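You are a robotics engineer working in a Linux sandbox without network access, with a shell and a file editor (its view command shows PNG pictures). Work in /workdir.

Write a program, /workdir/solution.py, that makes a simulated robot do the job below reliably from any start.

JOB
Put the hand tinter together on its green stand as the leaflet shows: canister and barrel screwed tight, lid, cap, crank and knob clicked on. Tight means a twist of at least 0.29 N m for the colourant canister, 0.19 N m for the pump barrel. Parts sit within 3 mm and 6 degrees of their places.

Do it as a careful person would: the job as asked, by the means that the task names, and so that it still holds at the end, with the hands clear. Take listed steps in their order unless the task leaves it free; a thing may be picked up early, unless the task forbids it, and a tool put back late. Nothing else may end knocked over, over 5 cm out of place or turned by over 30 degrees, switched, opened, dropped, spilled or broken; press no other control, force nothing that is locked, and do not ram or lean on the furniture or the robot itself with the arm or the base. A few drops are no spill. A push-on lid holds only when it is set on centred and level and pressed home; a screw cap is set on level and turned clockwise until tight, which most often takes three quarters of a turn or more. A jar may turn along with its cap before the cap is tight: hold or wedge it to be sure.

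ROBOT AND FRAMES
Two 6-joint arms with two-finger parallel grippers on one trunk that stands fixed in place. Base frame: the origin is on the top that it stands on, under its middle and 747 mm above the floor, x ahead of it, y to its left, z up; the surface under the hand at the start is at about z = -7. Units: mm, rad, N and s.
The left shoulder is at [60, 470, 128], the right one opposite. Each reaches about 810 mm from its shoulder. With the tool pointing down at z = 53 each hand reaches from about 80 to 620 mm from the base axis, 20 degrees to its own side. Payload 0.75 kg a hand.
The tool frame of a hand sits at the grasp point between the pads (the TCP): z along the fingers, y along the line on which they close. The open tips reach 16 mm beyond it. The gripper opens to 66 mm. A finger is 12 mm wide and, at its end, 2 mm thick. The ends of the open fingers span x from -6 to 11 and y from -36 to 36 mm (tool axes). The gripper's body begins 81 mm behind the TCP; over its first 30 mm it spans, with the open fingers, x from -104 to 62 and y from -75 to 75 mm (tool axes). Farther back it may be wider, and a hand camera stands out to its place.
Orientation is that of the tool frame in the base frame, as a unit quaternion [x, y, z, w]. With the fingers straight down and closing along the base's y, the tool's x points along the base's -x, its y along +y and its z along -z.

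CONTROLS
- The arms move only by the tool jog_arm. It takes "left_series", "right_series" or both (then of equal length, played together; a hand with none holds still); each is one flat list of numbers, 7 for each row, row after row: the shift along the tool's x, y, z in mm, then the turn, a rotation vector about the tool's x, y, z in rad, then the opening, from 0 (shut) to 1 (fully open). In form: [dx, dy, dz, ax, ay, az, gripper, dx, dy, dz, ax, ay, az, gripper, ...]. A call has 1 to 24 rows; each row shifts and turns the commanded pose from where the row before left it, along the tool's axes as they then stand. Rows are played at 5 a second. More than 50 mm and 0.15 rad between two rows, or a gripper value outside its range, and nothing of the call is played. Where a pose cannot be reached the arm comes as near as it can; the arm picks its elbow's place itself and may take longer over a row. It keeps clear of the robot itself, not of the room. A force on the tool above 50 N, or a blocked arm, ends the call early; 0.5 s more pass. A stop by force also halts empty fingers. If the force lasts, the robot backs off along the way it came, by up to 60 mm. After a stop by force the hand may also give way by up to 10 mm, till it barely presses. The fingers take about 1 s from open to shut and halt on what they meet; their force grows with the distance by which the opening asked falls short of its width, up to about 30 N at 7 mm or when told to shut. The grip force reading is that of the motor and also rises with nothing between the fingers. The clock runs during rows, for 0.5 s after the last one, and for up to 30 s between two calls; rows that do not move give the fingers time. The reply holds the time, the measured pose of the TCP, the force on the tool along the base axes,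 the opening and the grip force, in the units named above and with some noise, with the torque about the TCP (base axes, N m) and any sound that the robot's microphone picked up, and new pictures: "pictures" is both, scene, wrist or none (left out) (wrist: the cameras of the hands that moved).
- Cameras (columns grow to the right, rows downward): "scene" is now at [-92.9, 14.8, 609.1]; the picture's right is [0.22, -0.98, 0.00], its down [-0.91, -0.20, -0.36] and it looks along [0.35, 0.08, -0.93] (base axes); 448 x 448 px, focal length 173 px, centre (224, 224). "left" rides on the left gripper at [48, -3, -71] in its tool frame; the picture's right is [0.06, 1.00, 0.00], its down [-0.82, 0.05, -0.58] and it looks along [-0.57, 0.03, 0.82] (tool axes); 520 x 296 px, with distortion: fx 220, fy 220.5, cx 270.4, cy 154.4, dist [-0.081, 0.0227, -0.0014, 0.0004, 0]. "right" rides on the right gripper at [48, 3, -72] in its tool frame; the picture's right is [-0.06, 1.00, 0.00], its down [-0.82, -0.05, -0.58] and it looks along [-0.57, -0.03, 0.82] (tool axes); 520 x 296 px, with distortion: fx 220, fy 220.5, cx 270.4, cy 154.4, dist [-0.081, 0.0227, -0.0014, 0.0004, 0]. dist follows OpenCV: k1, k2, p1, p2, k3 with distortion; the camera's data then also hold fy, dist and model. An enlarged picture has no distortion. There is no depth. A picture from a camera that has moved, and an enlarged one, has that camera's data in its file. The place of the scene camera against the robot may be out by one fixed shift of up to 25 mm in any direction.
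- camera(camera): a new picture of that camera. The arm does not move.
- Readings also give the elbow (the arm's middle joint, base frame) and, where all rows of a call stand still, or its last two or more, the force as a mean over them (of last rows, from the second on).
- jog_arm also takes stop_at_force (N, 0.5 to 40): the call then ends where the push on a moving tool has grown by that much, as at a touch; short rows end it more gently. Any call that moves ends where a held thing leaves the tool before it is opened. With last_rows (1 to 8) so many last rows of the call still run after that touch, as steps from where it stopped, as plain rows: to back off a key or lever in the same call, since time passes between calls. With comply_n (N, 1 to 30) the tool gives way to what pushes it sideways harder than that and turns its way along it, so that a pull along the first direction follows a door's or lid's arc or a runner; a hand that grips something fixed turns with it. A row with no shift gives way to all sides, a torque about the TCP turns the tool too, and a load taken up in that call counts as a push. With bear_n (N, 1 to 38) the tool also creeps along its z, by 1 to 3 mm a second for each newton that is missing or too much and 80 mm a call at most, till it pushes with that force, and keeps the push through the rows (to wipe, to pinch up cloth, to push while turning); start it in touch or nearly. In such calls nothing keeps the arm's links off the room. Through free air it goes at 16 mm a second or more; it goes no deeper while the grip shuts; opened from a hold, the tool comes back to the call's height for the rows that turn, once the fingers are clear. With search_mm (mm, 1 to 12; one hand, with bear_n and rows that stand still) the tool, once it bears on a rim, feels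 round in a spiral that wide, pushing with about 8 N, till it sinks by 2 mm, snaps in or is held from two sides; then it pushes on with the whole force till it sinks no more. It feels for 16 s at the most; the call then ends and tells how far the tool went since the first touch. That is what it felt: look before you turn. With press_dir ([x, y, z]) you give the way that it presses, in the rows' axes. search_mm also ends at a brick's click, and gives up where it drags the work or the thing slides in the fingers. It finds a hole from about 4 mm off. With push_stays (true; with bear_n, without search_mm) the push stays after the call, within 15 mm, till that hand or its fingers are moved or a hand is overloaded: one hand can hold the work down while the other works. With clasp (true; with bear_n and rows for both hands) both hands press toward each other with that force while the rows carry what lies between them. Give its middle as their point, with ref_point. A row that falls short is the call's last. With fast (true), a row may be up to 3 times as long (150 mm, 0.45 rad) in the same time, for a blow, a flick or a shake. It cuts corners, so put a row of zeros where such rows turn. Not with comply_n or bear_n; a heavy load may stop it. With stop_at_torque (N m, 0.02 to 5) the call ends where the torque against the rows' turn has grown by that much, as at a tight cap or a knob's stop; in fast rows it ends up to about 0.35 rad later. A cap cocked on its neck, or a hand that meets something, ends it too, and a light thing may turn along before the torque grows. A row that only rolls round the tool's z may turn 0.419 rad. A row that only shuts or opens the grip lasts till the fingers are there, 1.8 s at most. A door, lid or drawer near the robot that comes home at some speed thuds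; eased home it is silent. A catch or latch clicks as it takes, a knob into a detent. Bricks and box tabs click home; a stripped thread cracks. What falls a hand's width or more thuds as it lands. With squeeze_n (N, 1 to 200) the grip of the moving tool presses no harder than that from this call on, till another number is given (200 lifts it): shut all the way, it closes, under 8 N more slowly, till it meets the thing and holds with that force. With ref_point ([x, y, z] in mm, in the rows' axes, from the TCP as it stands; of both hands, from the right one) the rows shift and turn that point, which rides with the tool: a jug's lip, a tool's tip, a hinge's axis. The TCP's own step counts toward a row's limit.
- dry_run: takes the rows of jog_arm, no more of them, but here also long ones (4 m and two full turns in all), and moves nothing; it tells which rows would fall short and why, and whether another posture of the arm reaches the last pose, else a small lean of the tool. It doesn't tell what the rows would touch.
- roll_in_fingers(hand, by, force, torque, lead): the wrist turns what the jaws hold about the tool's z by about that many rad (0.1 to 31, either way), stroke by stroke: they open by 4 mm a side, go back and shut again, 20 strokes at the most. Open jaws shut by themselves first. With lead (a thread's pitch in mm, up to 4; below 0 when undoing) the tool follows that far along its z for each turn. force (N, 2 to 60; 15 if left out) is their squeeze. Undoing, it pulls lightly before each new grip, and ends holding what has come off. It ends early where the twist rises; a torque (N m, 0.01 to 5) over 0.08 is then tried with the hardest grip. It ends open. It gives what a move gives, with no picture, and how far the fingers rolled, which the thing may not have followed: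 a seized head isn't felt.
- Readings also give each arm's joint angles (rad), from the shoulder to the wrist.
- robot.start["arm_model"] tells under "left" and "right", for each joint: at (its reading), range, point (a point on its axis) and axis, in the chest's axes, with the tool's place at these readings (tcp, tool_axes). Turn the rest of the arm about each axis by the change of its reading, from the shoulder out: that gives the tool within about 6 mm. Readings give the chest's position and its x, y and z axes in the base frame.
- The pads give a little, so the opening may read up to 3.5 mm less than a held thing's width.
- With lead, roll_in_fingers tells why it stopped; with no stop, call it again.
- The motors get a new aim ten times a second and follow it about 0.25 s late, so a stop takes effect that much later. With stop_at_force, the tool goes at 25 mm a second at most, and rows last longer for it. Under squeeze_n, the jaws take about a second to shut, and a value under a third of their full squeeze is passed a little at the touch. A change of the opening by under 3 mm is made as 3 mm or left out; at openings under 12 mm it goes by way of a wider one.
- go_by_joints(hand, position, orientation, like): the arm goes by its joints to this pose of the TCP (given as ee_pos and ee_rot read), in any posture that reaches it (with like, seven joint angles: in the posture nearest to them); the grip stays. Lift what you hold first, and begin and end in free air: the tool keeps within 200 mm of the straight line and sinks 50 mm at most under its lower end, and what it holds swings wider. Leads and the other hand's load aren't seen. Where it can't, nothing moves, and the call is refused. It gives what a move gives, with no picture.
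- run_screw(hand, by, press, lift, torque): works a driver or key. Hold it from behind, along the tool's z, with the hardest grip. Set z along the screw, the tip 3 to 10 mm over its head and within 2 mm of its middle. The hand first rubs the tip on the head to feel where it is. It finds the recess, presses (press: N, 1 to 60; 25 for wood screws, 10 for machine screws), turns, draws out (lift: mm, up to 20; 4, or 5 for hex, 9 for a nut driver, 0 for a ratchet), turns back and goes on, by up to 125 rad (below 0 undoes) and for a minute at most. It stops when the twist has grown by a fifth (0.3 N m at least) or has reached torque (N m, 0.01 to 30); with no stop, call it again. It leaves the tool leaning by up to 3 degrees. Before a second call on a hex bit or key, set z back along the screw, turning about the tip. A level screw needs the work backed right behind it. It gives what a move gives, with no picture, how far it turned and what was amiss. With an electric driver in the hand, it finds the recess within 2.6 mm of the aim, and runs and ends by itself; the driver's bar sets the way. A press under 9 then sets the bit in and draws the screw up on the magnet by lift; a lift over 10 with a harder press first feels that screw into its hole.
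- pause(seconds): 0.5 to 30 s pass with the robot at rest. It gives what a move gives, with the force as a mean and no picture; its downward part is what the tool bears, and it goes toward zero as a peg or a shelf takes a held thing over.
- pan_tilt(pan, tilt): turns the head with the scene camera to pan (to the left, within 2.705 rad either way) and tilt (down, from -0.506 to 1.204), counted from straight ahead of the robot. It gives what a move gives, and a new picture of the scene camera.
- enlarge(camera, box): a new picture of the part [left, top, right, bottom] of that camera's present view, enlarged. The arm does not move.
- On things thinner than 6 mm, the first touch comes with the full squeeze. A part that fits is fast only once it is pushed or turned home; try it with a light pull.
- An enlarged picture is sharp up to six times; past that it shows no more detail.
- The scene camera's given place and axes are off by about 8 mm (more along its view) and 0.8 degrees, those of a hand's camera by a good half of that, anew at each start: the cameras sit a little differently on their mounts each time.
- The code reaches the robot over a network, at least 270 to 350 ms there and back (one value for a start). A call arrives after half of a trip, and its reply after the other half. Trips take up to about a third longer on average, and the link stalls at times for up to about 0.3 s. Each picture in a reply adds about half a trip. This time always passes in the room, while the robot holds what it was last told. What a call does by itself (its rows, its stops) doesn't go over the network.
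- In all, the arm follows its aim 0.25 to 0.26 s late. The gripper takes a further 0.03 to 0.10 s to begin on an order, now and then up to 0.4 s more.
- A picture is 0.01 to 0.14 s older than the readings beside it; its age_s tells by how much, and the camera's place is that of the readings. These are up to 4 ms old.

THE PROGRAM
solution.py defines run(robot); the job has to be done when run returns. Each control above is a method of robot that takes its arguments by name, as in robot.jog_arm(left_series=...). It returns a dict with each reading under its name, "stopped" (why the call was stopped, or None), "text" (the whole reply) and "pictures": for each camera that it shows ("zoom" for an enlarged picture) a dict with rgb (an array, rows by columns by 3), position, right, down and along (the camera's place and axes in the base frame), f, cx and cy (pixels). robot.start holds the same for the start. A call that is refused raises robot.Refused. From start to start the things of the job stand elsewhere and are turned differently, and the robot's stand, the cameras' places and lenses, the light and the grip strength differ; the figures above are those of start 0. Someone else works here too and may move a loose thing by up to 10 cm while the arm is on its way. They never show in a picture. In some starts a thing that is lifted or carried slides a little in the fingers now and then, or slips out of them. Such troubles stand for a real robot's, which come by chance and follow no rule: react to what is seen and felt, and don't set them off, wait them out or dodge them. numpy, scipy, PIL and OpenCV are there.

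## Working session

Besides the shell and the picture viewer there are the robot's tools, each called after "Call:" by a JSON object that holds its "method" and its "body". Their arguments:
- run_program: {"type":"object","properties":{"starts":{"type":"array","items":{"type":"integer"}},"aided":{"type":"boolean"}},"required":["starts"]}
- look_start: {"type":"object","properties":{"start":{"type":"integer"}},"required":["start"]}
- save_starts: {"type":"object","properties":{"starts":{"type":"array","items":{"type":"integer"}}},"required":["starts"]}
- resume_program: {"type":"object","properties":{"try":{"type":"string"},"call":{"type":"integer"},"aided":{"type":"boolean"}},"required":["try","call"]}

Start 0 reads:
time: 0.0
left_ee_pos: [267.0, 323.9, 366.7]
left_ee_rot: [0.0, 1.0, 0.006, -0.007]
left_wrist_force: [0.7, 0.4, -0.2]
left_wrist_torque: [-0.01, 0.01, 0.0]
left_width: 66.0
left_gripper_force: 0.1
left_joint angles: [0.618, -0.236, 0.0, 1.347, -0.002, 2.047, 0.616]
left_elbow: [50.1, 477.1, 434.0]
right_ee_pos: [393.8, -469.6, 201.4]
right_ee_rot: [-0.003, 1.0, -0.001, -0.011]
right_wrist_force: [-0.1, 0.2, -0.2]
right_wrist_torque: [0.02, -0.04, 0.0]
right_width: 66.0
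right_gripper_force: 0.1
right_joint angles: [0.002, -0.065, 0.0, 1.737, -0.002, 1.494, -0.005]
right_elbow: [100.0, -470.1, 430.9]
chest position: [-0.0, 0.0, 128.0]
chest axes: [[1.0, 0.0, 0.0], [0.0, 1.0, 0.0], [0.0, 0.0, 1.0]]
head pan, tilt: [0.216, 1.201]
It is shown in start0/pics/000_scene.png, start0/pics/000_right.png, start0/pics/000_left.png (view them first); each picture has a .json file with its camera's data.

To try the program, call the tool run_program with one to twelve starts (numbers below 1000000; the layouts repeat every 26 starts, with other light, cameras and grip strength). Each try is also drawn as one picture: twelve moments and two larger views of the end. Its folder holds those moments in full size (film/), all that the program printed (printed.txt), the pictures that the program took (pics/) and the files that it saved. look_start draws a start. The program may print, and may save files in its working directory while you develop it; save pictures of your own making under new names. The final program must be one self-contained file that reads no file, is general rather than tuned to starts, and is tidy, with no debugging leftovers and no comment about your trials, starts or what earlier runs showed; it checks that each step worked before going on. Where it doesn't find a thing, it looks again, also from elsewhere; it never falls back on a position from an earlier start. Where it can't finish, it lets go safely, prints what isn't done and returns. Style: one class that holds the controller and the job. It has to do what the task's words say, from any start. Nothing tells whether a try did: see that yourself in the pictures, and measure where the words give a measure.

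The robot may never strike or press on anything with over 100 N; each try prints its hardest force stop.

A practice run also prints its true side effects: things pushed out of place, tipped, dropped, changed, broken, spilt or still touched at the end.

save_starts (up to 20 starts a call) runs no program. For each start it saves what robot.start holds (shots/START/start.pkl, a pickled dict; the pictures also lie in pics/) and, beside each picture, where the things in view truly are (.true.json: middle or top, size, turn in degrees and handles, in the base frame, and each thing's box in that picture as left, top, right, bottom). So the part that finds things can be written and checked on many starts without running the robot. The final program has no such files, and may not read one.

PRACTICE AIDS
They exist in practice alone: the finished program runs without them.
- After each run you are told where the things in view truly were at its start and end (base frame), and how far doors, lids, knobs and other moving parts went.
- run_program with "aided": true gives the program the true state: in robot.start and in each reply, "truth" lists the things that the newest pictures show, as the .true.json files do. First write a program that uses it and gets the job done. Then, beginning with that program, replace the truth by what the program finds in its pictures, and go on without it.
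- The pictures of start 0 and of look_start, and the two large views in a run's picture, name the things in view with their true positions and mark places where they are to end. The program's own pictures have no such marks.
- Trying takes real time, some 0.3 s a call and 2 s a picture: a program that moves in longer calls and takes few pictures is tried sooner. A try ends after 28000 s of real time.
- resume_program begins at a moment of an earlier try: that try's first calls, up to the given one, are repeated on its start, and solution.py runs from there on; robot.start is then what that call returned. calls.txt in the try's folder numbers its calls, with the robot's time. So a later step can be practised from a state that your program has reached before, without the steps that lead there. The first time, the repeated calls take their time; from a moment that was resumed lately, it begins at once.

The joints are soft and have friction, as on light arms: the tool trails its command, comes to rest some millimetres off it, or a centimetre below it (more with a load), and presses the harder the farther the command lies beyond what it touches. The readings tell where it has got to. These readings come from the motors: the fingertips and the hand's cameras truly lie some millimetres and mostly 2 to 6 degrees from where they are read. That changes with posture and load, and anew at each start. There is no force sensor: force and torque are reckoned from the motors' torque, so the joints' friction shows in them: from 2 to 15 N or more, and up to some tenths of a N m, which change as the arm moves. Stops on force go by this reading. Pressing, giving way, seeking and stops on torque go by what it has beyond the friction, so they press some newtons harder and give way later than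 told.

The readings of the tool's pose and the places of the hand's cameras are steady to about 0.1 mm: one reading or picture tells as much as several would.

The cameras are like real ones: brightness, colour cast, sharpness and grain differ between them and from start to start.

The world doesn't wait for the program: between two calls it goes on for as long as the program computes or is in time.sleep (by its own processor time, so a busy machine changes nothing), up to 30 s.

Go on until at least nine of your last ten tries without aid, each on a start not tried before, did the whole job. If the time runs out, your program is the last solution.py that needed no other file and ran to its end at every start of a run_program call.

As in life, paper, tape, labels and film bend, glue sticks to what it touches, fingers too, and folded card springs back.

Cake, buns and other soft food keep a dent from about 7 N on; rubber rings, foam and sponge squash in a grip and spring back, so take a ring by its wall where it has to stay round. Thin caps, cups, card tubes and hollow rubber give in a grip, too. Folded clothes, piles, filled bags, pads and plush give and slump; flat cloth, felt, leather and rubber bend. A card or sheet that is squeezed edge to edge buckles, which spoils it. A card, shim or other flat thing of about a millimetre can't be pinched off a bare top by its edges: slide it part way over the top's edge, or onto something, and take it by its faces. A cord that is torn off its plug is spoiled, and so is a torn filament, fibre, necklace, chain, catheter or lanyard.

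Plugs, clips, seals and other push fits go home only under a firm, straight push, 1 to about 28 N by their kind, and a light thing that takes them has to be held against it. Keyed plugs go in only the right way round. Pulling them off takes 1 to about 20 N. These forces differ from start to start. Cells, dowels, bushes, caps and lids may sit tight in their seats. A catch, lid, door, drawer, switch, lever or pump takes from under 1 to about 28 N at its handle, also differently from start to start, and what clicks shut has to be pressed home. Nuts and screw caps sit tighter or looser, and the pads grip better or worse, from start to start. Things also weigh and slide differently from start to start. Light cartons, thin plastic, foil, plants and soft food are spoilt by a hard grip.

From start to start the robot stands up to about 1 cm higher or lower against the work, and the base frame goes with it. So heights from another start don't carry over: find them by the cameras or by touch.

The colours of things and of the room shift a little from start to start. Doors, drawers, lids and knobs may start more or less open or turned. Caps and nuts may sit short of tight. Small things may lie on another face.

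```bash
cd /workdir; ls -laR . | head -50; cat start0/pics/*.json; nproc; free -g; python3 -c "import cv2, scipy, numpy; print(cv2.__version__, scipy.__version__, numpy.__version__)"; pip list 2>/dev/null
```

```text
.:
total 16
drwxr-xr-x  4 agent agent 4096 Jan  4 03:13 .
drwxr-xr-x 22 root  root  4096 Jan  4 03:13 ..
drwxr-xr-x  2 agent agent 4096 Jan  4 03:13 pics
drwxr-xr-x  3 agent agent 4096 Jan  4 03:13 start0

./pics:
total 8
drwxr-xr-x 2 agent agent 4096 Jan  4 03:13 .
drwxr-xr-x 4 agent agent 4096 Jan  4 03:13 ..

./start0:
total 12
drwxr-xr-x 3 agent agent 4096 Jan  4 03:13 .
drwxr-xr-x 4 agent agent 4096 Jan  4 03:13 ..
drwxr-xr-x 2 agent agent 4096 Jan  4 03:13 pics

./start0/pics:
total 720
drwxr-xr-x 2 agent agent   4096 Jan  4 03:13 .
drwxr-xr-x 3 agent agent   4096 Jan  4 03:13 ..
-rw-r--r-- 1 agent agent    271 Jan  1  1970 000_left.json
-rw-r--r-- 1 agent agent 191640 Jan  1  1970 000_left.png
-rw-r--r-- 1 agent agent    276 Jan  1  1970 000_right.json
-rw-r--r-- 1 agent agent 226354 Jan  1  1970 000_right.png
-rw-r--r-- 1 agent agent    193 Jan  1  1970 000_scene.json
-rw-r--r-- 1 agent agent 294553 Jan  1  1970 000_scene.png
{"position": [220.0, 320.6, 439.3], "right": [-0.0597, 0.9981, 0.0129], "down": [0.8244, 0.042, 0.5644], "along": [0.5628, 0.0443, -0.8254], "f": 220.0, "cx": 270.4, "cy": 154.4, "fy": 220.5, "dist": [-0.081, 0.0227, -0.0014, 0.0004, 0], "model": "radial", "age_s": 0.03}{"position": [348.9, -467.4, 273.7], "right": [0.0531, 0.9986, -0.0023], "down": [0.8298, -0.0429, 0.5563], "along": [0.5554, -0.0315, -0.8309], "f": 220.0, "cx": 270.4, "cy": 154.4, "fy": 220.5, "dist": [-0.081, 0.0227, -0.0014, 0.0004, 0], "model": "radial", "age_s": 0.037}{"position": [-92.9, 14.8, 609.1], "right": [0.2155, -0.9765, 0.0], "down": [-0.9101, -0.2009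, -0.3624], "along": [0.3538, 0.0781, -0.932], "f": 173.2, "cx": 224.0, "cy": 224.0, "age_s": 0.051}2
               total        used        free      shared  buff/cache   available
Mem:               3           0           3           0           0           3
Swap:              0           0           0
4.12.0 1.16.1 2.3.5
```

View /workdir/start0/pics/000_scene.png

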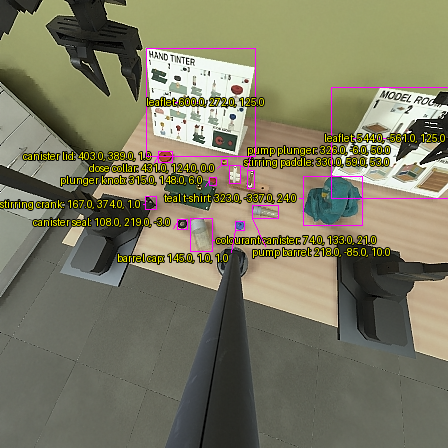

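View /workdir/start0/pics/000_right.png

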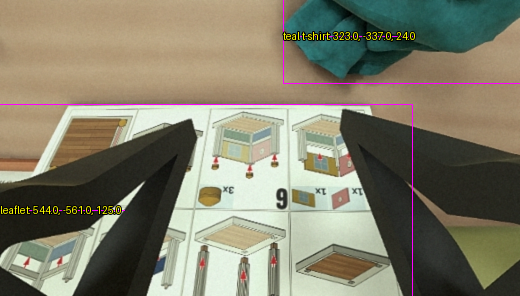

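View /workdir/start0/pics/000_left.png

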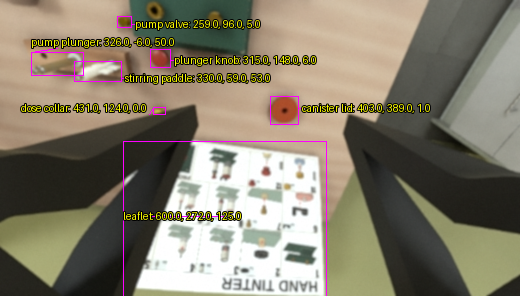

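Call:
{"method": "save_starts", "body": {"starts": [0,1,2,3,4,5,6,7,8,9,10,11,12]}}

```text
shots/0: start.pkl, pics/000_scene.true.json, pics/000_right.true.json, pics/000_left.true.json
shots/1: start.pkl, pics/000_scene.true.json, pics/000_right.true.json, pics/000_left.true.json
shots/2: start.pkl, pics/000_scene.true.json, pics/000_right.true.json, pics/000_left.true.json
shots/3: start.pkl, pics/000_scene.true.json, pics/000_right.true.json, pics/000_left.true.json
shots/4: start.pkl, pics/000_scene.true.json, pics/000_right.true.json, pics/000_left.true.json
shots/5: start.pkl, pics/000_scene.true.json, pics/000_right.true.json, pics/000_left.true.json
shots/6: start.pkl, pics/000_scene.true.json, pics/000_right.true.json, pics/000_left.true.json
shots/7: start.pkl, pics/000_scene.true.json, pics/000_right.true.json, pics/000_left.true.json
shots/8: start.pkl, pics/000_scene.true.json, pics/000_right.true.json, pics/000_left.true.json
shots/9: start.pkl, pics/000_scene.true.json, pics/000_right.true.json, pics/000_left.true.json
shots/10: start.pkl, pics/000_scene.true.json, pics/000_right.true.json, pics/000_left.true.json
shots/11: start.pkl, pics/000_scene.true.json, pics/000_right.true.json, pics/000_left.true.json
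shots/12: start.pkl, pics/000_scene.true.json, pics/000_right.true.json, pics/000_left.true.json
```

Call:
{"method": "look_start", "body": {"start": 1}}

```text
time: 0.0
left_ee_pos: [309.4, 172.4, 287.5]
left_ee_rot: [0.002, 1.0, 0.009, -0.007]
left_wrist_force: [0.1, -0.1, 0.5]
left_wrist_torque: [0.04, 0.01, -0.02]
left_width: 66.1
left_gripper_force: 0.1
left_joint angles: [0.873, 0.141, 0.0, 1.192, 0.0, 1.831, 0.869]
left_elbow: [125.1, 391.8, 417.0]
right_ee_pos: [277.9, -73.1, 275.8]
right_ee_rot: [-0.004, 1.0, -0.01, -0.006]
right_wrist_force: [-0.5, 0.2, -0.7]
right_wrist_torque: [0.02, 0.01, 0.0]
right_width: 66.1
right_gripper_force: 0.0
right_joint angles: [1.068, 0.407, 0.0, 0.84, 0.002, 1.92, 1.058]
right_elbow: [142.9, -318.0, 380.1]
chest position: [0.0, 0.1, 128.0]
chest axes: [[1.0, -0.0004, 0.0], [0.0004, 1.0, 0.0], [0.0, 0.0, 1.0]]
head pan, tilt: [0.134, 1.129]
pictures: runs/002_start1/pics/000_scene.png, runs/002_start1/pics/000_right.png, runs/002_start1/pics/000_left.png
```

```bash
cd /workdir; cat shots/0/pics/000_scene.true.json; echo; python3 -c "
import pickle
d=pickle.load(open('shots/0/start.pkl','rb'))
for k,v in d.items():
    if k=='pictures':
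        for c,p in v.items(): print(c,{a:(b if a!='rgb' else b.shape) for a,b in p.items()})
    else: print(k,repr(v))
"; ls shots/0/pics
```

```text
{"time_s": 0.0, "things": [{"name": "canister seal", "centre": [108.0, 219.0, -3.0], "size": [38.0, 38.0, 8.0], "yaw": 175.0, "tilt": 0, "foot_top_z": [-7.0, 1.0], "box": [177, 219, 187, 229]}, {"name": "stirring paddle", "centre": [330.0, 59.0, 53.0], "size": [42.0, 12.0, 113.0], "yaw": -94.0, "tilt": 0, "foot_top_z": [-3.0, 110.0], "box": [229, 165, 240, 183]}, {"name": "pump valve", "centre": [259.0, 96.0, 5.0], "size": [16.0, 16.0, 24.0], "yaw": 145.0, "tilt": 0, "foot_top_z": [-7.0, 17.0]}, {"name": "pump plunger", "centre": [326.0, -6.0, 50.0], "size": [23.0, 23.0, 106.0], "yaw": -94.0, "tilt": 0, "foot_top_z": [-3.0, 103.0], "box": [247, 170, 254, 188]}, {"name": "dose collar", "centre": [431.0, 124.0, 0.0], "size": [24.0, 24.0, 14.0], "yaw": -102.0, "tilt": 0, "foot_top_z": [-7.0, 7.0], "box": [221, 159, 227, 165]}, {"name": "colourant canister", "centre": [74.0, 133.0, 21.0], "size": [56.0, 56.0, 105.0], "yaw": 30.0, "tilt": 90, "foot_top_z": [-7.0, 49.0], "box": [190, 218, 212, 251]}, {"name": "canister lid", "centre": [403.0, 389.0, 1.0], "size": [58.0, 58.0, 17.0], "yaw": -79.0, "tilt": 0, "foot_top_z": [-7.0, 10.0], "box": [158, 151, 172, 162]}, {"name": "stirring crank", "centre": [167.0, 374.0, 1.0], "size": [52.0, 22.0, 27.0], "yaw": -126.0, "tilt": 90, "foot_top_z": [-13.0, 16.0], "box": [145, 196, 156, 209]}, {"name": "pump barrel", "centre": [218.0, -85.0, 10.0], "size": [36.0, 36.0, 95.0], "yaw": -91.0, "tilt": 93, "foot_top_z": [-10.0, 30.0], "box": [252, 205, 278, 218]}, {"name": "barrel cap", "centre": [145.0, 1.0, 1.0], "size": [34.0, 34.0, 17.0], "yaw": 88.0, "tilt": 0, "foot_top_z": [-7.0, 10.0],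 "box": [235, 221, 244, 230]}, {"name": "plunger knob", "centre": [315.0, 148.0, 6.0], "size": [30.0, 30.0, 26.0], "yaw": 84.0, "tilt": 0, "foot_top_z": [-7.0, 19.0], "box": [209, 177, 216, 185]}, {"name": "leaflet", "centre": [544.0, -561.0, 125.0], "size": [420.0, 193.0, 265.0], "yaw": -94.0, "tilt": 0, "foot_top_z": [-7.0, 258.0], "box": [331, 87, 448, 198]}, {"name": "teal t-shirt", "centre": [323.0, -337.0, 24.0], "corners": [[225.0, -280.0, -4.0], [363.0, -458.0, 1.0], [418.0, -388.0, -6.0], [259.0, -234.0, -4.0]], "top_z": 104.0, "own_corners": [[244.0, -337.0, -6.0], [316.0, -333.0, -6.0], [366.0, -439.0, -6.0], [273.0, -257.0, -6.0]], "lies_open": 0.2, "neck": [405.0, -365.0, -3.0], "box": [303, 176, 362, 225]}, {"name": "leaflet", "centre": [600.0, 272.0, 125.0], "size": [420.0, 193.0, 265.0], "yaw": -95.0, "tilt": 0, "foot_top_z": [-7.0, 258.0], "box": [146, 48, 255, 156]}]}
stopped None
text 'time: 0.0\nleft_ee_pos: [267.0, 323.9, 366.7]\nleft_ee_rot: [0.0, 1.0, 0.006, -0.007]\nleft_wrist_force: [0.7, 0.4, -0.2]\nleft_wrist_torque: [-0.01, 0.01, 0.0]\nleft_width: 66.0\nleft_gripper_force: 0.1\nleft_joint angles: [0.618, -0.236, 0.0, 1.347, -0.002, 2.047, 0.616]\nleft_elbow: [50.1, 477.1, 434.0]\nright_ee_pos: [393.8, -469.6, 201.4]\nright_ee_rot: [-0.003, 1.0, -0.001, -0.011]\nright_wrist_force: [-0.1, 0.2, -0.2]\nright_wrist_torque: [0.02, -0.04, 0.0]\nright_width: 66.0\nright_gripper_force: 0.1\nright_joint angles: [0.002, -0.065, 0.0, 1.737, -0.002, 1.494, -0.005]\nright_elbow: [100.0, -470.1, 430.9]\nchest position: [-0.0, 0.0, 128.0]\nchest axes: [[1.0, 0.0, 0.0], [0.0, 1.0, 0.0], [0.0, 0.0, 1.0]]\nhead pan, tilt: [0.216, 1.201]'
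time 0.0
left_ee_pos [267.0, 323.9, 366.7]
left_ee_rot [0.0, 1.0, 0.006, -0.007]
left_wrist_force [0.7, 0.4, -0.2]
left_wrist_torque [-0.01, 0.01, 0.0]
left_width 66.0
left_gripper_force 0.1
left_joint angles [0.618, -0.236, 0.0, 1.347, -0.002, 2.047, 0.616]
left_elbow [50.1, 477.1, 434.0]
right_ee_pos [393.8, -469.6, 201.4]
right_ee_rot [-0.003, 1.0, -0.001, -0.011]
right_wrist_force [-0.1, 0.2, -0.2]
right_wrist_torque [0.02, -0.04, 0.0]
right_width 66.0
right_gripper_force 0.1
right_joint angles [0.002, -0.065, 0.0, 1.737, -0.002, 1.494, -0.005]
right_elbow [100.0, -470.1, 430.9]
chest position [-0.0, 0.0, 128.0]
chest axes [[1.0, 0.0, 0.0], [0.0, 1.0, 0.0], [0.0, 0.0, 1.0]]
head pan, tilt [0.216, 1.201]
scene {'position': array([-92.9,  14.8, 609.1]), 'right': array([ 0.2155, -0.9765,  0.    ]), 'down': array([-0.9101, -0.2009, -0.3624]), 'along': array([ 0.3538,  0.0781, -0.932 ]), 'f': 173.2, 'cx': 224.0, 'cy': 224.0, 'age_s': 0.051, 'rgb': (448, 448, 3)}
right {'position': array([ 348.9, -467.4,  273.7]), 'right': array([ 0.0531,  0.9986, -0.0023]), 'down': array([ 0.8298, -0.0429,  0.5563]), 'along': array([ 0.5554, -0.0315, -0.8309]), 'f': 220.0, 'cx': 270.4, 'cy': 154.4, 'fy': 220.5, 'dist': array([-0.081 ,  0.0227, -0.0014,  0.0004,  0.    ]), 'model': 'radial', 'age_s': 0.037, 'rgb': (296, 520, 3)}
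left {'position': array([220. , 320.6, 439.3]), 'right': array([-0.0597,  0.9981,  0.0129]), 'down': array([0.8244, 0.042 , 0.5644]), 'along': array([ 0.5628,  0.0443, -0.8254]), 'f': 220.0, 'cx': 270.4, 'cy': 154.4, 'fy': 220.5, 'dist': array([-0.081 ,  0.0227, -0.0014,  0.0004,  0.    ]), 'model': 'radial', 'age_s': 0.03, 'rgb': (296, 520, 3)}
arm_model {'left': {'at': [0.6175, -0.23597, 0.0, 1.34809, -0.0014, 2.04797, 0.6161], 'range': [[-3.05433, 3.05433], [-1.81514, 1.22173], [0.0, 0.0], [0.03491, 3.10669], [-3.05433, 3.05433], [-1.8326, 2.19911], [-3.05433, 3.05433]], 'point': [[60.0, 470.0, -48.0], [60.0, 470.0, 0.0], [60.0, 470.0, 0.0], [50.0, 477.1, 305.6], [196.3, 373.2, 394.2], [269.4, 321.3, 438.5], [267.9, 322.6, 333.7]], 'axis': [[0.0, 0.0, -1.0], [0.5789, 0.8154, 0.0], [0.0, 0.0, 0.0], [0.5789, 0.8154, 0.0], [-0.7311, 0.5191, -0.4427], [0.5784, 0.8157, 0.0013], [0.0144, -0.0118, 0.9998]], 'slides': [False, False, False, False, False, False, False], 'tcp': [266.6, 323.7, 238.8], 'tool_axes': [[-0.9999, -0.0002, 0.0136], [0.0, 0.9999, 0.0118], [-0.0136, 0.0118, -0.9998]]}, 'right': {'at': [0.00227, -0.06475, 0.0, 1.73643, -0.00122, 1.4933, -0.00506], 'range': [[-3.05433, 3.05433], [-1.81514, 1.22173], [0.0, 0.0], [0.03491, 3.10669], [-3.05433, 3.05433], [-1.8326, 2.19911], [-3.05433, 3.05433]], 'point': [[60.0, -470.0, -48.0], [60.0, -470.0, 0.0], [60.0, -470.0, 0.0], [100.0, -469.9, 303.3], [299.0, -469.4, 283.1], [398.5, -469.2, 273.1], [396.0, -469.3, 168.4]], 'axis': [[0.0, 0.0, 1.0], [-0.0023, 1.0, 0.0], [0.0, 0.0, 0.0], [-0.0023, 1.0, 0.0], [0.9949, 0.0023, -0.1006], [-0.0024, 1.0, -0.0012], [-0.0233, -0.0012, -0.9997]], 'slides': [False, False, False, False, False, False, False], 'tcp': [393.9, -469.5, 73.4], 'tool_axes': [[-0.9997, -0.0067, 0.0225],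 [-0.0067, 1.0, -0.0011], [-0.0225, -0.0012, -0.9997]]}}
000_left.json
000_left.png
000_left.true.json
000_right.json
000_right.png
000_right.true.json
000_scene.json
000_scene.png
000_scene.true.json
```

View /workdir/runs/002_start1/pics/000_scene.png

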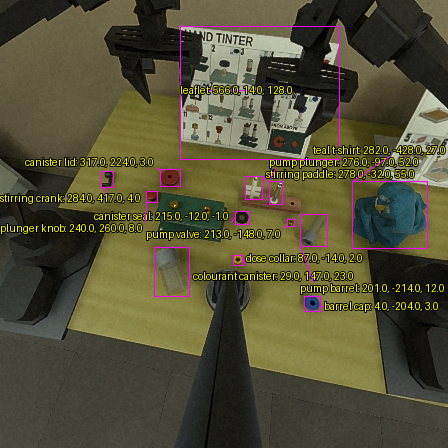

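```bash
cd /workdir; cat > solution.py <<'E'
import numpy as np
from PIL import Image
def run(robot):
    print({k:(v if k not in('pictures','text','arm_model') else '') for k,v in robot.start.items()})
    print(dir(robot))
    boxes=[[140,40,260,160],[140,45,205,110],[195,45,260,110],[140,95,205,160],[195,95,260,160],[140,140,290,290],[165,165,235,235],[215,150,285,220],[170,200,250,280]]
    for i,b in enumerate(boxes):
        r=robot.enlarge(camera='scene',box=b)
        p=r['pictures']['zoom']
        print(r['text'],{k:(v if k!='rgb' else v.shape) for k,v in p.items()})
E
python3 - <<'E'
import json,glob
for s in range(13):
    t={}
    for f in glob.glob(f'/workdir/shots/{s}/pics/*.true.json'):
        for x in json.load(open(f))['things']:
            t[x['name']+str(x['centre'] if x['name']=='leaflet' else '')]=x
    c=json.load(open(f'/workdir/shots/{s}/pics/000_scene.json'))
    print('---',s,c['position'],c['f'])
    for k in sorted(t):
        x=t[k];print('  ',x['name'],x.get('centre'),x.get('size'),x.get('yaw'),x.get('tilt'),x.get('foot_top_z'))
E
```

```text
--- 0 [-92.9, 14.8, 609.1] 173.2
   barrel cap [145.0, 1.0, 1.0] [34.0, 34.0, 17.0] 88.0 0 [-7.0, 10.0]
   canister lid [403.0, 389.0, 1.0] [58.0, 58.0, 17.0] -79.0 0 [-7.0, 10.0]
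   canister seal [108.0, 219.0, -3.0] [38.0, 38.0, 8.0] 175.0 0 [-7.0, 1.0]
   colourant canister [74.0, 133.0, 21.0] [56.0, 56.0, 105.0] 30.0 90 [-7.0, 49.0]
   dose collar [431.0, 124.0, 0.0] [24.0, 24.0, 14.0] -102.0 0 [-7.0, 7.0]
   leaflet [544.0, -561.0, 125.0] [420.0, 193.0, 265.0] -94.0 0 [-7.0, 258.0]
   leaflet [600.0, 272.0, 125.0] [420.0, 193.0, 265.0] -95.0 0 [-7.0, 258.0]
   plunger knob [315.0, 148.0, 6.0] [30.0, 30.0, 26.0] 84.0 0 [-7.0, 19.0]
   pump barrel [218.0, -85.0, 10.0] [36.0, 36.0, 95.0] -91.0 93 [-10.0, 30.0]
   pump plunger [326.0, -6.0, 50.0] [23.0, 23.0, 106.0] -94.0 0 [-3.0, 103.0]
   pump valve [259.0, 96.0, 5.0] [16.0, 16.0, 24.0] 145.0 0 [-7.0, 17.0]
   stirring crank [167.0, 374.0, 1.0] [52.0, 22.0, 27.0] -126.0 90 [-13.0, 16.0]
   stirring paddle [330.0, 59.0, 53.0] [42.0, 12.0, 113.0] -94.0 0 [-3.0, 110.0]
   teal t-shirt [323.0, -337.0, 24.0] None None None None
--- 1 [-84.4, 10.2, 614.3] 227.9
   barrel cap [4.0, -204.0, 3.0] [34.0, 34.0, 17.0] -88.0 0 [-5.0, 12.0]
   canister lid [317.0, 224.0, 3.0] [58.0, 58.0, 17.0] -56.0 0 [-5.0, 12.0]
   canister seal [215.0, -12.0, -1.0] [38.0, 38.0, 8.0] -115.0 0 [-5.0, 3.0]
   colourant canister [29.0, 147.0, 23.0] [56.0, 56.0, 105.0] 32.0 90 [-5.0, 51.0]
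   dose collar [87.0, -14.0, 2.0] [24.0, 24.0, 14.0] -140.0 0 [-5.0, 9.0]
   leaflet [566.0, 14.0, 128.0] [420.0, 193.0, 265.0] -92.0 0 [-5.0, 260.0]
   plunger knob [240.0, 260.0, 8.0] [30.0, 30.0, 26.0] 140.0 0 [-5.0, 21.0]
   pump barrel [201.0, -214.0, 12.0] [36.0, 36.0, 95.0] -28.0 93 [-8.0, 32.0]
   pump plunger [276.0, -97.0, 52.0] [23.0, 23.0, 106.0] -92.0 0 [-1.0, 105.0]
   pump valve [213.0, -148.0, 7.0] [16.0, 16.0, 24.0] -30.0 0 [-5.0, 19.0]
   stirring crank [284.0, 417.0, 4.0] [52.0, 22.0, 27.0] -166.0 90 [-11.0, 18.0]
   stirring paddle [278.0, -32.0, 55.0] [42.0, 12.0, 113.0] -92.0 0 [-1.0, 112.0]
   teal t-shirt [282.0, -428.0, 27.0] None None None None
--- 2 [-72.8, 24.3, 626.5] 217.8
   barrel cap [264.0, 286.0, 4.0] [34.0, 34.0, 17.0] 163.0 0 [-5.0, 12.0]
   canister lid [93.0, 336.0, 4.0] [58.0, 58.0, 17.0] 68.0 0 [-5.0, 12.0]
   canister seal [50.0, 167.0, -1.0] [38.0, 38.0, 8.0] -43.0 0 [-5.0, 3.0]
   colourant canister [389.0, 286.0, 23.0] [56.0, 56.0, 105.0] 170.0 90 [-5.0, 51.0]
   dose collar [209.0, -8.0, 2.0] [24.0, 24.0, 14.0] 0.0 0 [-5.0, 9.0]
   leaflet [596.0, 115.0, 128.0] [420.0, 193.0, 265.0] -87.0 0 [-5.0, 261.0]
   leaflet [614.0, -597.0, 128.0] [420.0, 193.0, 265.0] -85.0 0 [-5.0, 261.0]
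   plunger knob [133.0, 15.0, 8.0] [30.0, 30.0, 26.0] 133.0 0 [-5.0, 21.0]
   pump barrel [410.0, -138.0, 12.0] [36.0, 36.0, 95.0] 117.0 93 [-8.0, 32.0]
   pump plunger [316.0, -80.0, 52.0] [23.0, 23.0, 106.0] -85.0 0 [-1.0, 105.0]
   pump valve [311.0, 130.0, 7.0] [16.0, 16.0, 24.0] -164.0 0 [-5.0, 19.0]
   stirring crank [206.0, 360.0, 4.0] [52.0, 22.0, 27.0] -82.0 90 [-11.0, 19.0]
   stirring paddle [311.0, -15.0, 56.0] [42.0, 12.0, 113.0] -85.0 0 [-1.0, 112.0]
   teal t-shirt [362.0, -408.0, 27.0] None None None None
--- 3 [-87.1, 10.8, 612.4] 219.9
   barrel cap [407.0, -24.0, 4.0] [34.0, 34.0, 17.0] 159.0 0 [-4.0, 13.0]
   canister lid [376.0, 211.0, 4.0] [58.0, 58.0, 17.0] -134.0 0 [-4.0, 13.0]
   canister seal [360.0, 109.0, 0.0] [38.0, 38.0, 8.0] -55.0 0 [-4.0, 4.0]
   colourant canister [204.0, 269.0, 24.0] [56.0, 56.0, 105.0] -118.0 90 [-4.0, 52.0]
   dose collar [68.0, 46.0, 3.0] [24.0, 24.0, 14.0] 13.0 0 [-4.0, 10.0]
   leaflet [593.0, 105.0, 128.0] [420.0, 193.0, 265.0] -81.0 0 [-4.0, 261.0]
   plunger knob [411.0, -151.0, 9.0] [30.0, 30.0, 26.0] -59.0 0 [-4.0, 22.0]
   pump barrel [43.0, -145.0, 13.0] [36.0, 36.0, 95.0] -52.0 93 [-7.0, 33.0]
   pump plunger [324.0, -111.0, 53.0] [23.0, 23.0, 106.0] -93.0 0 [0.0, 106.0]
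   stirring crank [93.0, 152.0, 5.0] [52.0, 22.0, 27.0] 17.0 90 [-10.0, 19.0]
   stirring paddle [327.0, -46.0, 56.0] [42.0, 12.0, 113.0] -93.0 0 [0.0, 113.0]
   teal t-shirt [327.0, -442.0, 28.0] None None None None
--- 4 [-77.3, 6.4, 619.6] 193.8
   barrel cap [400.0, 43.0, 4.0] [34.0, 34.0, 17.0] 92.0 0 [-5.0, 12.0]
   canister lid [308.0, 210.0, 4.0] [58.0, 58.0, 17.0] 30.0 0 [-5.0, 12.0]
   canister seal [16.0, 180.0, -1.0] [38.0, 38.0, 8.0] 164.0 0 [-5.0, 3.0]
   colourant canister [233.0, 297.0, 23.0] [56.0, 56.0, 105.0] 21.0 90 [-5.0, 51.0]
   dose collar [81.0, 157.0, 2.0] [24.0, 24.0, 14.0] -14.0 0 [-5.0, 9.0]
   leaflet [552.0, 177.0, 128.0] [420.0, 193.0, 265.0] -75.0 0 [-5.0, 261.0]
   plunger knob [409.0, -59.0, 8.0] [30.0, 30.0, 26.0] 167.0 0 [-5.0, 21.0]
   pump barrel [104.0, -248.0, 12.0] [36.0, 36.0, 95.0] 127.0 93 [-8.0, 32.0]
   pump plunger [315.0, -51.0, 52.0] [23.0, 23.0, 106.0] -76.0 0 [-1.0, 105.0]
   pump valve [279.0, 130.0, 7.0] [16.0, 16.0, 24.0] 98.0 0 [-5.0, 19.0]
   stirring crank [226.0, 392.0, 4.0] [52.0, 22.0, 27.0] -62.0 90 [-11.0, 19.0]
   stirring paddle [300.0, 12.0, 56.0] [42.0, 12.0, 113.0] -76.0 0 [-1.0, 112.0]
   teal t-shirt [412.0, -368.0, 27.0] None None None None
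--- 5 [-79.0, 23.7, 620.8] 172.3
   barrel cap [19.0, 163.0, 5.0] [34.0, 34.0, 17.0] -18.0 0 [-3.0, 14.0]
   canister lid [315.0, 144.0, 5.0] [58.0, 58.0, 17.0] -112.0 0 [-3.0, 14.0]
   canister seal [146.0, 361.0, 1.0] [38.0, 38.0, 8.0] -84.0 0 [-3.0, 5.0]
   colourant canister [275.0, 461.0, 25.0] [56.0, 56.0, 105.0] 55.0 90 [-3.0, 53.0]
   dose collar [424.0, -175.0, 4.0] [24.0, 24.0, 14.0] 47.0 0 [-3.0, 11.0]
   leaflet [523.0, 342.0, 129.0] [420.0, 193.0, 265.0] -80.0 0 [-3.0, 262.0]
   plunger knob [223.0, -12.0, 10.0] [30.0, 30.0, 26.0] 92.0 0 [-3.0, 23.0]
   pump barrel [441.0, 24.0, 14.0] [36.0, 36.0, 95.0] -118.0 93 [-6.0, 34.0]
   pump plunger [328.0, -47.0, 54.0] [23.0, 23.0, 106.0] -76.0 0 [1.0, 107.0]
   stirring crank [290.0, 334.0, 6.0] [52.0, 22.0, 27.0] -104.0 90 [-9.0, 20.0]
   stirring paddle [312.0, 16.0, 57.0] [42.0, 12.0, 113.0] -76.0 0 [1.0, 114.0]
   teal t-shirt [427.0, -362.0, 29.0] None None None None
--- 6 [-85.2, 46.1, 624.0] 176.6
   barrel cap [223.0, 333.0, -1.0] [34.0, 34.0, 17.0] 132.0 0 [-10.0, 7.0]
   canister lid [363.0, 517.0, -1.0] [58.0, 58.0, 17.0] -118.0 0 [-10.0, 7.0]
   canister seal [378.0, 391.0, -6.0] [38.0, 38.0, 8.0] -45.0 0 [-10.0, -2.0]
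   colourant canister [406.0, 257.0, 18.0] [56.0, 56.0, 105.0] -68.0 90 [-21.0, 57.0]
   dose collar [163.0, 30.0, -3.0] [24.0, 24.0, 14.0] 167.0 0 [-10.0, 4.0]
   leaflet [427.0, -568.0, 123.0] [420.0, 193.0, 265.0] -105.0 0 [-10.0, 255.0]
   plunger knob [382.0, 158.0, 3.0] [30.0, 30.0, 26.0] -139.0 0 [-10.0, 16.0]
   pump barrel [96.0, 130.0, 7.0] [36.0, 36.0, 95.0] -86.0 93 [-13.0, 27.0]
   pump plunger [317.0, 18.0, 47.0] [23.0, 23.0, 106.0] -105.0 0 [-6.0, 100.0]
   stirring crank [221.0, 451.0, -1.0] [52.0, 22.0, 27.0] -8.0 90 [-16.0, 13.0]
   stirring paddle [334.0, 81.0, 51.0] [42.0, 12.0, 113.0] -105.0 0 [-6.0, 107.0]
   teal t-shirt [252.0, -307.0, 22.0] None None None None
--- 7 [-87.1, 44.7, 621.9] 172.4
   barrel cap [165.0, -81.0, 1.0] [34.0, 34.0, 17.0] -136.0 0 [-7.0, 10.0]
   canister lid [42.0, 306.0, 1.0] [58.0, 58.0, 17.0] 112.0 0 [-7.0, 10.0]
   canister seal [280.0, 365.0, -3.0] [38.0, 38.0, 8.0] 78.0 0 [-7.0, 1.0]
   colourant canister [266.0, 508.0, 21.0] [56.0, 56.0, 105.0] 175.0 90 [-7.0, 49.0]
   dose collar [106.0, -116.0, 0.0] [24.0, 24.0, 14.0] 92.0 0 [-7.0, 7.0]
   leaflet [673.0, -503.0, 125.0] [420.0, 193.0, 265.0] -84.0 0 [-7.0, 258.0]
   plunger knob [427.0, 105.0, 6.0] [30.0, 30.0, 26.0] 60.0 0 [-7.0, 19.0]
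   pump barrel [226.0, 18.0, 10.0] [36.0, 36.0, 95.0] -142.0 93 [-10.0, 30.0]
   pump plunger [368.0, 9.0, 50.0] [23.0, 23.0, 106.0] -84.0 0 [-3.0, 103.0]
   stirring crank [362.0, 276.0, 1.0] [52.0, 22.0, 27.0] 140.0 90 [-13.0, 16.0]
   stirring paddle [362.0, 74.0, 53.0] [42.0, 12.0, 113.0] -84.0 0 [-3.0, 110.0]
   teal t-shirt [418.0, -318.0, 24.0] None None None None
--- 8 [-91.8, 9.0, 609.1] 190.8
   barrel cap [420.0, 148.0, 0.0] [34.0, 34.0, 17.0] 25.0 0 [-8.0, 9.0]
   canister lid [304.0, 306.0, 0.0] [58.0, 58.0, 17.0] 134.0 0 [-8.0, 9.0]
   canister seal [123.0, 131.0, -4.0] [38.0, 38.0, 8.0] 170.0 0 [-8.0, 0.0]
   colourant canister [62.0, 271.0, 20.0] [56.0, 56.0, 105.0] 39.0 90 [-8.0, 48.0]
   dose collar [270.0, -232.0, -1.0] [24.0, 24.0, 14.0] 83.0 0 [-8.0, 6.0]
   leaflet [601.0, 96.0, 124.0] [420.0, 193.0, 265.0] -108.0 0 [-8.0, 257.0]
   plunger knob [373.0, 23.0, 5.0] [30.0, 30.0, 26.0] 120.0 0 [-8.0, 18.0]
   pump barrel [122.0, -37.0, 9.0] [36.0, 36.0, 95.0] -106.0 93 [-11.0, 29.0]
   pump plunger [333.0, -108.0, 49.0] [23.0, 23.0, 106.0] -95.0 0 [-4.0, 102.0]
   stirring crank [351.0, 93.0, 1.0] [52.0, 22.0, 27.0] 53.0 90 [-14.0, 15.0]
   stirring paddle [339.0, -43.0, 52.0] [42.0, 12.0, 113.0] -95.0 0 [-4.0, 109.0]
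   teal t-shirt [323.0, -439.0, 24.0] None None None None
--- 9 [-73.4, 6.4, 623.1] 169.7
   barrel cap [257.0, -195.0, 0.0] [34.0, 34.0, 17.0] 94.0 0 [-9.0, 8.0]
   canister lid [142.0, 308.0, 0.0] [58.0, 58.0, 17.0] -145.0 0 [-9.0, 8.0]
   canister seal [367.0, 266.0, -5.0] [38.0, 38.0, 8.0] 7.0 0 [-9.0, -1.0]
   colourant canister [107.0, 180.0, 19.0] [56.0, 56.0, 105.0] 91.0 90 [-9.0, 47.0]
   dose collar [76.0, -70.0, -2.0] [24.0, 24.0, 14.0] -143.0 0 [-9.0, 5.0]
   leaflet [588.0, -617.0, 124.0] [420.0, 193.0, 265.0] -92.0 0 [-9.0, 256.0]
   plunger knob [422.0, 47.0, 4.0] [30.0, 30.0, 26.0] -147.0 0 [-9.0, 17.0]
   pump barrel [438.0, -118.0, 8.0] [36.0, 36.0, 95.0] 105.0 93 [-12.0, 28.0]
   pump plunger [350.0, -70.0, 48.0] [23.0, 23.0, 106.0] -92.0 0 [-5.0, 101.0]
   pump valve [404.0, 202.0, 3.0] [16.0, 16.0, 24.0] 74.0 0 [-9.0, 15.0]
   stirring crank [348.0, 159.0, 0.0] [52.0, 22.0, 27.0] -154.0 90 [-15.0, 14.0]
   stirring paddle [352.0, -5.0, 52.0] [42.0, 12.0, 113.0] -92.0 0 [-5.0, 108.0]
   teal t-shirt [359.0, -401.0, 23.0] None None None None
--- 10 [-92.2, 27.3, 612.1] 227.7
   barrel cap [144.0, 232.0, 2.0] [34.0, 34.0, 17.0] -7.0 0 [-7.0, 10.0]
   canister lid [430.0, 250.0, 2.0] [58.0, 58.0, 17.0] -5.0 0 [-7.0, 10.0]
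   canister seal [157.0, 67.0, -3.0] [38.0, 38.0, 8.0] 17.0 0 [-7.0, 1.0]
   colourant canister [313.0, 314.0, 21.0] [56.0, 56.0, 105.0] 137.0 90 [-7.0, 49.0]
   dose collar [466.0, 7.0, 0.0] [24.0, 24.0, 14.0] -105.0 0 [-7.0, 7.0]
   leaflet [637.0, 243.0, 126.0] [420.0, 193.0, 265.0] -86.0 0 [-7.0, 258.0]
   plunger knob [236.0, -99.0, 6.0] [30.0, 30.0, 26.0] -4.0 0 [-7.0, 19.0]
   pump barrel [96.0, -25.0, 10.0] [36.0, 36.0, 95.0] -114.0 93 [-10.0, 30.0]
   pump plunger [370.0, -70.0, 50.0] [23.0, 23.0, 106.0] -91.0 0 [-3.0, 103.0]
   pump valve [514.0, -37.0, 5.0] [16.0, 16.0, 24.0] -67.0 0 [-7.0, 17.0]
   stirring crank [382.0, 493.0, 2.0] [52.0, 22.0, 27.0] 146.0 90 [-13.0, 16.0]
   stirring paddle [371.0, -5.0, 54.0] [42.0, 12.0, 113.0] -91.0 0 [-3.0, 110.0]
   teal t-shirt [385.0, -401.0, 25.0] None None None None
--- 11 [-66.6, 20.5, 631.9] 178.1
   barrel cap [204.0, 289.0, 7.0] [34.0, 34.0, 17.0] -21.0 0 [-1.0, 16.0]
   canister lid [340.0, 452.0, 7.0] [58.0, 58.0, 17.0] 115.0 0 [-1.0, 16.0]
   canister seal [398.0, 290.0, 3.0] [38.0, 38.0, 8.0] 153.0 0 [-1.0, 7.0]
   colourant canister [181.0, 23.0, 27.0] [56.0, 56.0, 105.0] 103.0 90 [-1.0, 55.0]
   dose collar [452.0, 141.0, 6.0] [24.0, 24.0, 14.0] -110.0 0 [-1.0, 13.0]
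   leaflet [612.0, 58.0, 131.0] [420.0, 193.0, 265.0] -102.0 0 [-1.0, 264.0]
   plunger knob [388.0, 172.0, 12.0] [30.0, 30.0, 26.0] -139.0 0 [-1.0, 25.0]
   pump barrel [251.0, -110.0, 16.0] [36.0, 36.0, 95.0] -128.0 93 [-4.0, 36.0]
   pump plunger [356.0, -91.0, 56.0] [23.0, 23.0, 106.0] -96.0 0 [3.0, 109.0]
   pump valve [373.0, 38.0, 11.0] [16.0, 16.0, 24.0] 70.0 0 [-1.0, 23.0]
   stirring crank [195.0, 375.0, 8.0] [52.0, 22.0, 27.0] 119.0 90 [-7.0, 22.0]
   stirring paddle [363.0, -26.0, 59.0] [42.0, 12.0, 113.0] -96.0 0 [3.0, 116.0]
--- 12 [-66.7, 26.1, 633.4] 190.1
   barrel cap [439.0, -59.0, 3.0] [34.0, 34.0, 17.0] -3.0 0 [-6.0, 11.0]
   canister lid [153.0, 316.0, 3.0] [58.0, 58.0, 17.0] -166.0 0 [-6.0, 11.0]
   canister seal [101.0, 231.0, -2.0] [38.0, 38.0, 8.0] 116.0 0 [-6.0, 2.0]
   colourant canister [441.0, 231.0, 22.0] [56.0, 56.0, 105.0] -88.0 90 [-6.0, 50.0]
   dose collar [176.0, 178.0, 1.0] [24.0, 24.0, 14.0] -146.0 0 [-6.0, 8.0]
   leaflet [595.0, -553.0, 127.0] [420.0, 193.0, 265.0] -93.0 0 [-6.0, 260.0]
   leaflet [619.0, 144.0, 127.0] [420.0, 193.0, 265.0] -88.0 0 [-6.0, 260.0]
   plunger knob [256.0, -133.0, 7.0] [30.0, 30.0, 26.0] -1.0 0 [-6.0, 20.0]
   pump barrel [377.0, -136.0, 12.0] [36.0, 36.0, 95.0] 127.0 93 [-9.0, 32.0]
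   pump plunger [369.0, -1.0, 51.0] [23.0, 23.0, 106.0] -93.0 0 [-2.0, 104.0]
   stirring crank [371.0, 392.0, 3.0] [52.0, 22.0, 27.0] -26.0 90 [-11.0, 18.0]
   stirring paddle [372.0, 64.0, 55.0] [42.0, 12.0, 113.0] -93.0 0 [-2.0, 111.0]
   teal t-shirt [370.0, -332.0, 26.0] None None None None
```

Call:
{"method": "run_program", "body": {"starts": [0], "aided": true}}

```text
start 0: the program ran to its end; ended at 4 s after 9 calls; force stops 0; side effects: none; picture: runs/003_start0/film.png
truly, at the start (base frame, mm): canister seal middle [108.0, 219.0, -3.0], turned 175.0 degrees; stirring paddle middle [330.0, 59.0, 53.0], turned -94.0 degrees; pump valve middle [259.0, 96.0, 5.0], turned 145.0 degrees; pump plunger middle [326.0, -6.0, 50.0], turned -94.0 degrees; dose collar middle [431.0, 124.0, 0.0], turned -102.0 degrees; colourant canister middle [74.0, 133.0, 21.0], turned 30.0 degrees; canister lid middle [403.0, 389.0, 1.0], turned -79.0 degrees; stirring crank middle [167.0, 374.0, 1.0], turned -126.0 degrees; pump barrel middle [218.0, -85.0, 10.0], turned -91.0 degrees; barrel cap middle [145.0, 1.0, 1.0], turned 88.0 degrees; plunger knob middle [315.0, 148.0, 6.0], turned 84.0 degrees; leaflet middle [544.0, -561.0, 125.0], turned -94.0 degrees; teal t-shirt middle [323.0, -337.0, 24.0], its own corners (two of the hem, then the upper outer ends) [[244.0, -337.0, -6.0], [316.0, -333.0, -6.0], [366.0, -439.0, -6.0], [273.0, -257.0, -6.0]], the middle of its top edge [405.0, -365.0, -3.0], 20% lying open; leaflet middle [600.0, 272.0, 125.0], turned -95.0 degrees
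truly, at the end (base frame, mm): canister seal middle [108.0, 219.0, -3.0], turned 175.0 degrees; stirring paddle middle [330.0, 59.0, 53.0], turned -94.0 degrees; pump valve middle [259.0, 96.0, 5.0], turned 145.0 degrees; pump plunger middle [326.0, -6.0, 50.0], turned -94.0 degrees; dose collar middle [431.0, 124.0, 0.0], turned -102.0 degrees; colourant canister middle [74.0, 133.0, 21.0], turned 30.0 degrees; canister lid middle [403.0, 389.0, 1.0], turned -79.0 degrees; stirring crank middle [167.0, 374.0, 1.0], turned -126.0 degrees; pump barrel middle [218.0, -85.0, 10.0], turned -91.0 degrees; barrel cap middle [145.0, 1.0, 1.0], turned 88.0 degrees; plunger knob middle [315.0, 148.0, 6.0], turned 84.0 degrees; leaflet middle [544.0, -561.0, 125.0], turned -94.0 degrees; teal t-shirt middle [323.0, -337.0, 24.0], its own corners (two of the hem, then the upper outer ends) [[244.0, -337.0, -6.0], [316.0, -333.0, -6.0], [366.0, -439.0, -6.0], [273.0, -257.0, -6.0]], the middle of its top edge [405.0, -365.0, -3.0], 20% lying open; leaflet middle [600.0, 272.0, 125.0], turned -95.0 degrees
538,  0.0781, -0.932 ]), 'f': 646.7, 'cx': 313.6, 'cy': 686.9, 'age_s': 0.044, 'rgb': (448, 448, 3)}
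6.89 times; it has an f, cx and cy of its own {'position': array([-92.9,  14.8, 609.1]), 'right': array([ 0.2155, -0.9765,  0.    ]), 'down': array([-0.9101, -0.2009, -0.3624]), 'along': array([ 0.3538,  0.0781, -0.932 ]), 'f': 1193.9, 'cx': 579.0, 'cy': 1233.7, 'age_s': 0.026, 'rgb': (448, 448, 3)}
6.89 times; it has an f, cx and cy of its own {'position': array([-92.9,  14.8, 609.1]), 'right': array([ 0.2155, -0.9765,  0.    ]), 'down': array([-0.9101, -0.2009, -0.3624]), 'along': array([ 0.3538,  0.0781, -0.932 ]), 'f': 1193.9, 'cx': 199.9, 'cy': 1233.7, 'age_s': 0.041, 'rgb': (448, 448, 3)}
6.89 times; it has an f, cx and cy of its own {'position': array([-92.9,  14.8, 609.1]), 'right': array([ 0.2155, -0.9765,  0.    ]), 'down': array([-0.9101, -0.2009, -0.3624]), 'along': array([ 0.3538,  0.0781, -0.932 ]), 'f': 1193.9, 'cx': 579.0, 'cy': 889.1, 'age_s': 0.023, 'rgb': (448, 448, 3)}
6.89 times; it has an f, cx and cy of its own {'position': array([-92.9,  14.8, 609.1]), 'right': array([ 0.2155, -0.9765,  0.    ]), 'down': array([-0.9101, -0.2009, -0.3624]), 'along': array([ 0.3538,  0.0781, -0.932 ]), 'f': 1193.9, 'cx': 199.9, 'cy': 889.1, 'age_s': 0.039, 'rgb': (448, 448, 3)}
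2.99 times; it has an f, cx and cy of its own {'position': array([-92.9,  14.8, 609.1]), 'right': array([ 0.2155, -0.9765,  0.    ]), 'down': array([-0.9101, -0.2009, -0.3624]), 'along': array([ 0.3538,  0.0781, -0.932 ]), 'f': 517.3, 'cx': 250.9, 'cy': 250.9, 'age_s': 0.041, 'rgb': (448, 448, 3)}
6.40 times; it has an f, cx and cy of its own {'position': array([-92.9,  14.8, 609.1]), 'right': array([ 0.2155, -0.9765,  0.    ]), 'down': array([-0.9101, -0.2009, -0.3624]), 'along': array([ 0.3538,  0.0781, -0.932 ]), 'f': 1108.6, 'cx': 377.6, 'cy': 377.6, 'age_s': 0.046, 'rgb': (448, 448, 3)}
6.40 times; it has an f, cx and cy of its own {'position': array([-92.9,  14.8, 609.1]), 'right': array([ 0.2155, -0.9765,  0.    ]), 'down': array([-0.9101, -0.2009, -0.3624]), 'along': array([ 0.3538,  0.0781, -0.932 ]), 'f': 1108.6, 'cx': 57.6, 'cy': 473.6, 'age_s': 0.028, 'rgb': (448, 448, 3)}
5.60 times; it has an f, cx and cy of its own {'position': array([-92.9,  14.8, 609.1]), 'right': array([ 0.2155, -0.9765,  0.    ]), 'down': array([-0.9101, -0.2009, -0.3624]), 'along': array([ 0.3538,  0.0781, -0.932 ]), 'f': 970.0, 'cx': 302.4, 'cy': 134.4, 'age_s': 0.043, 'rgb': (448, 448, 3)}
```

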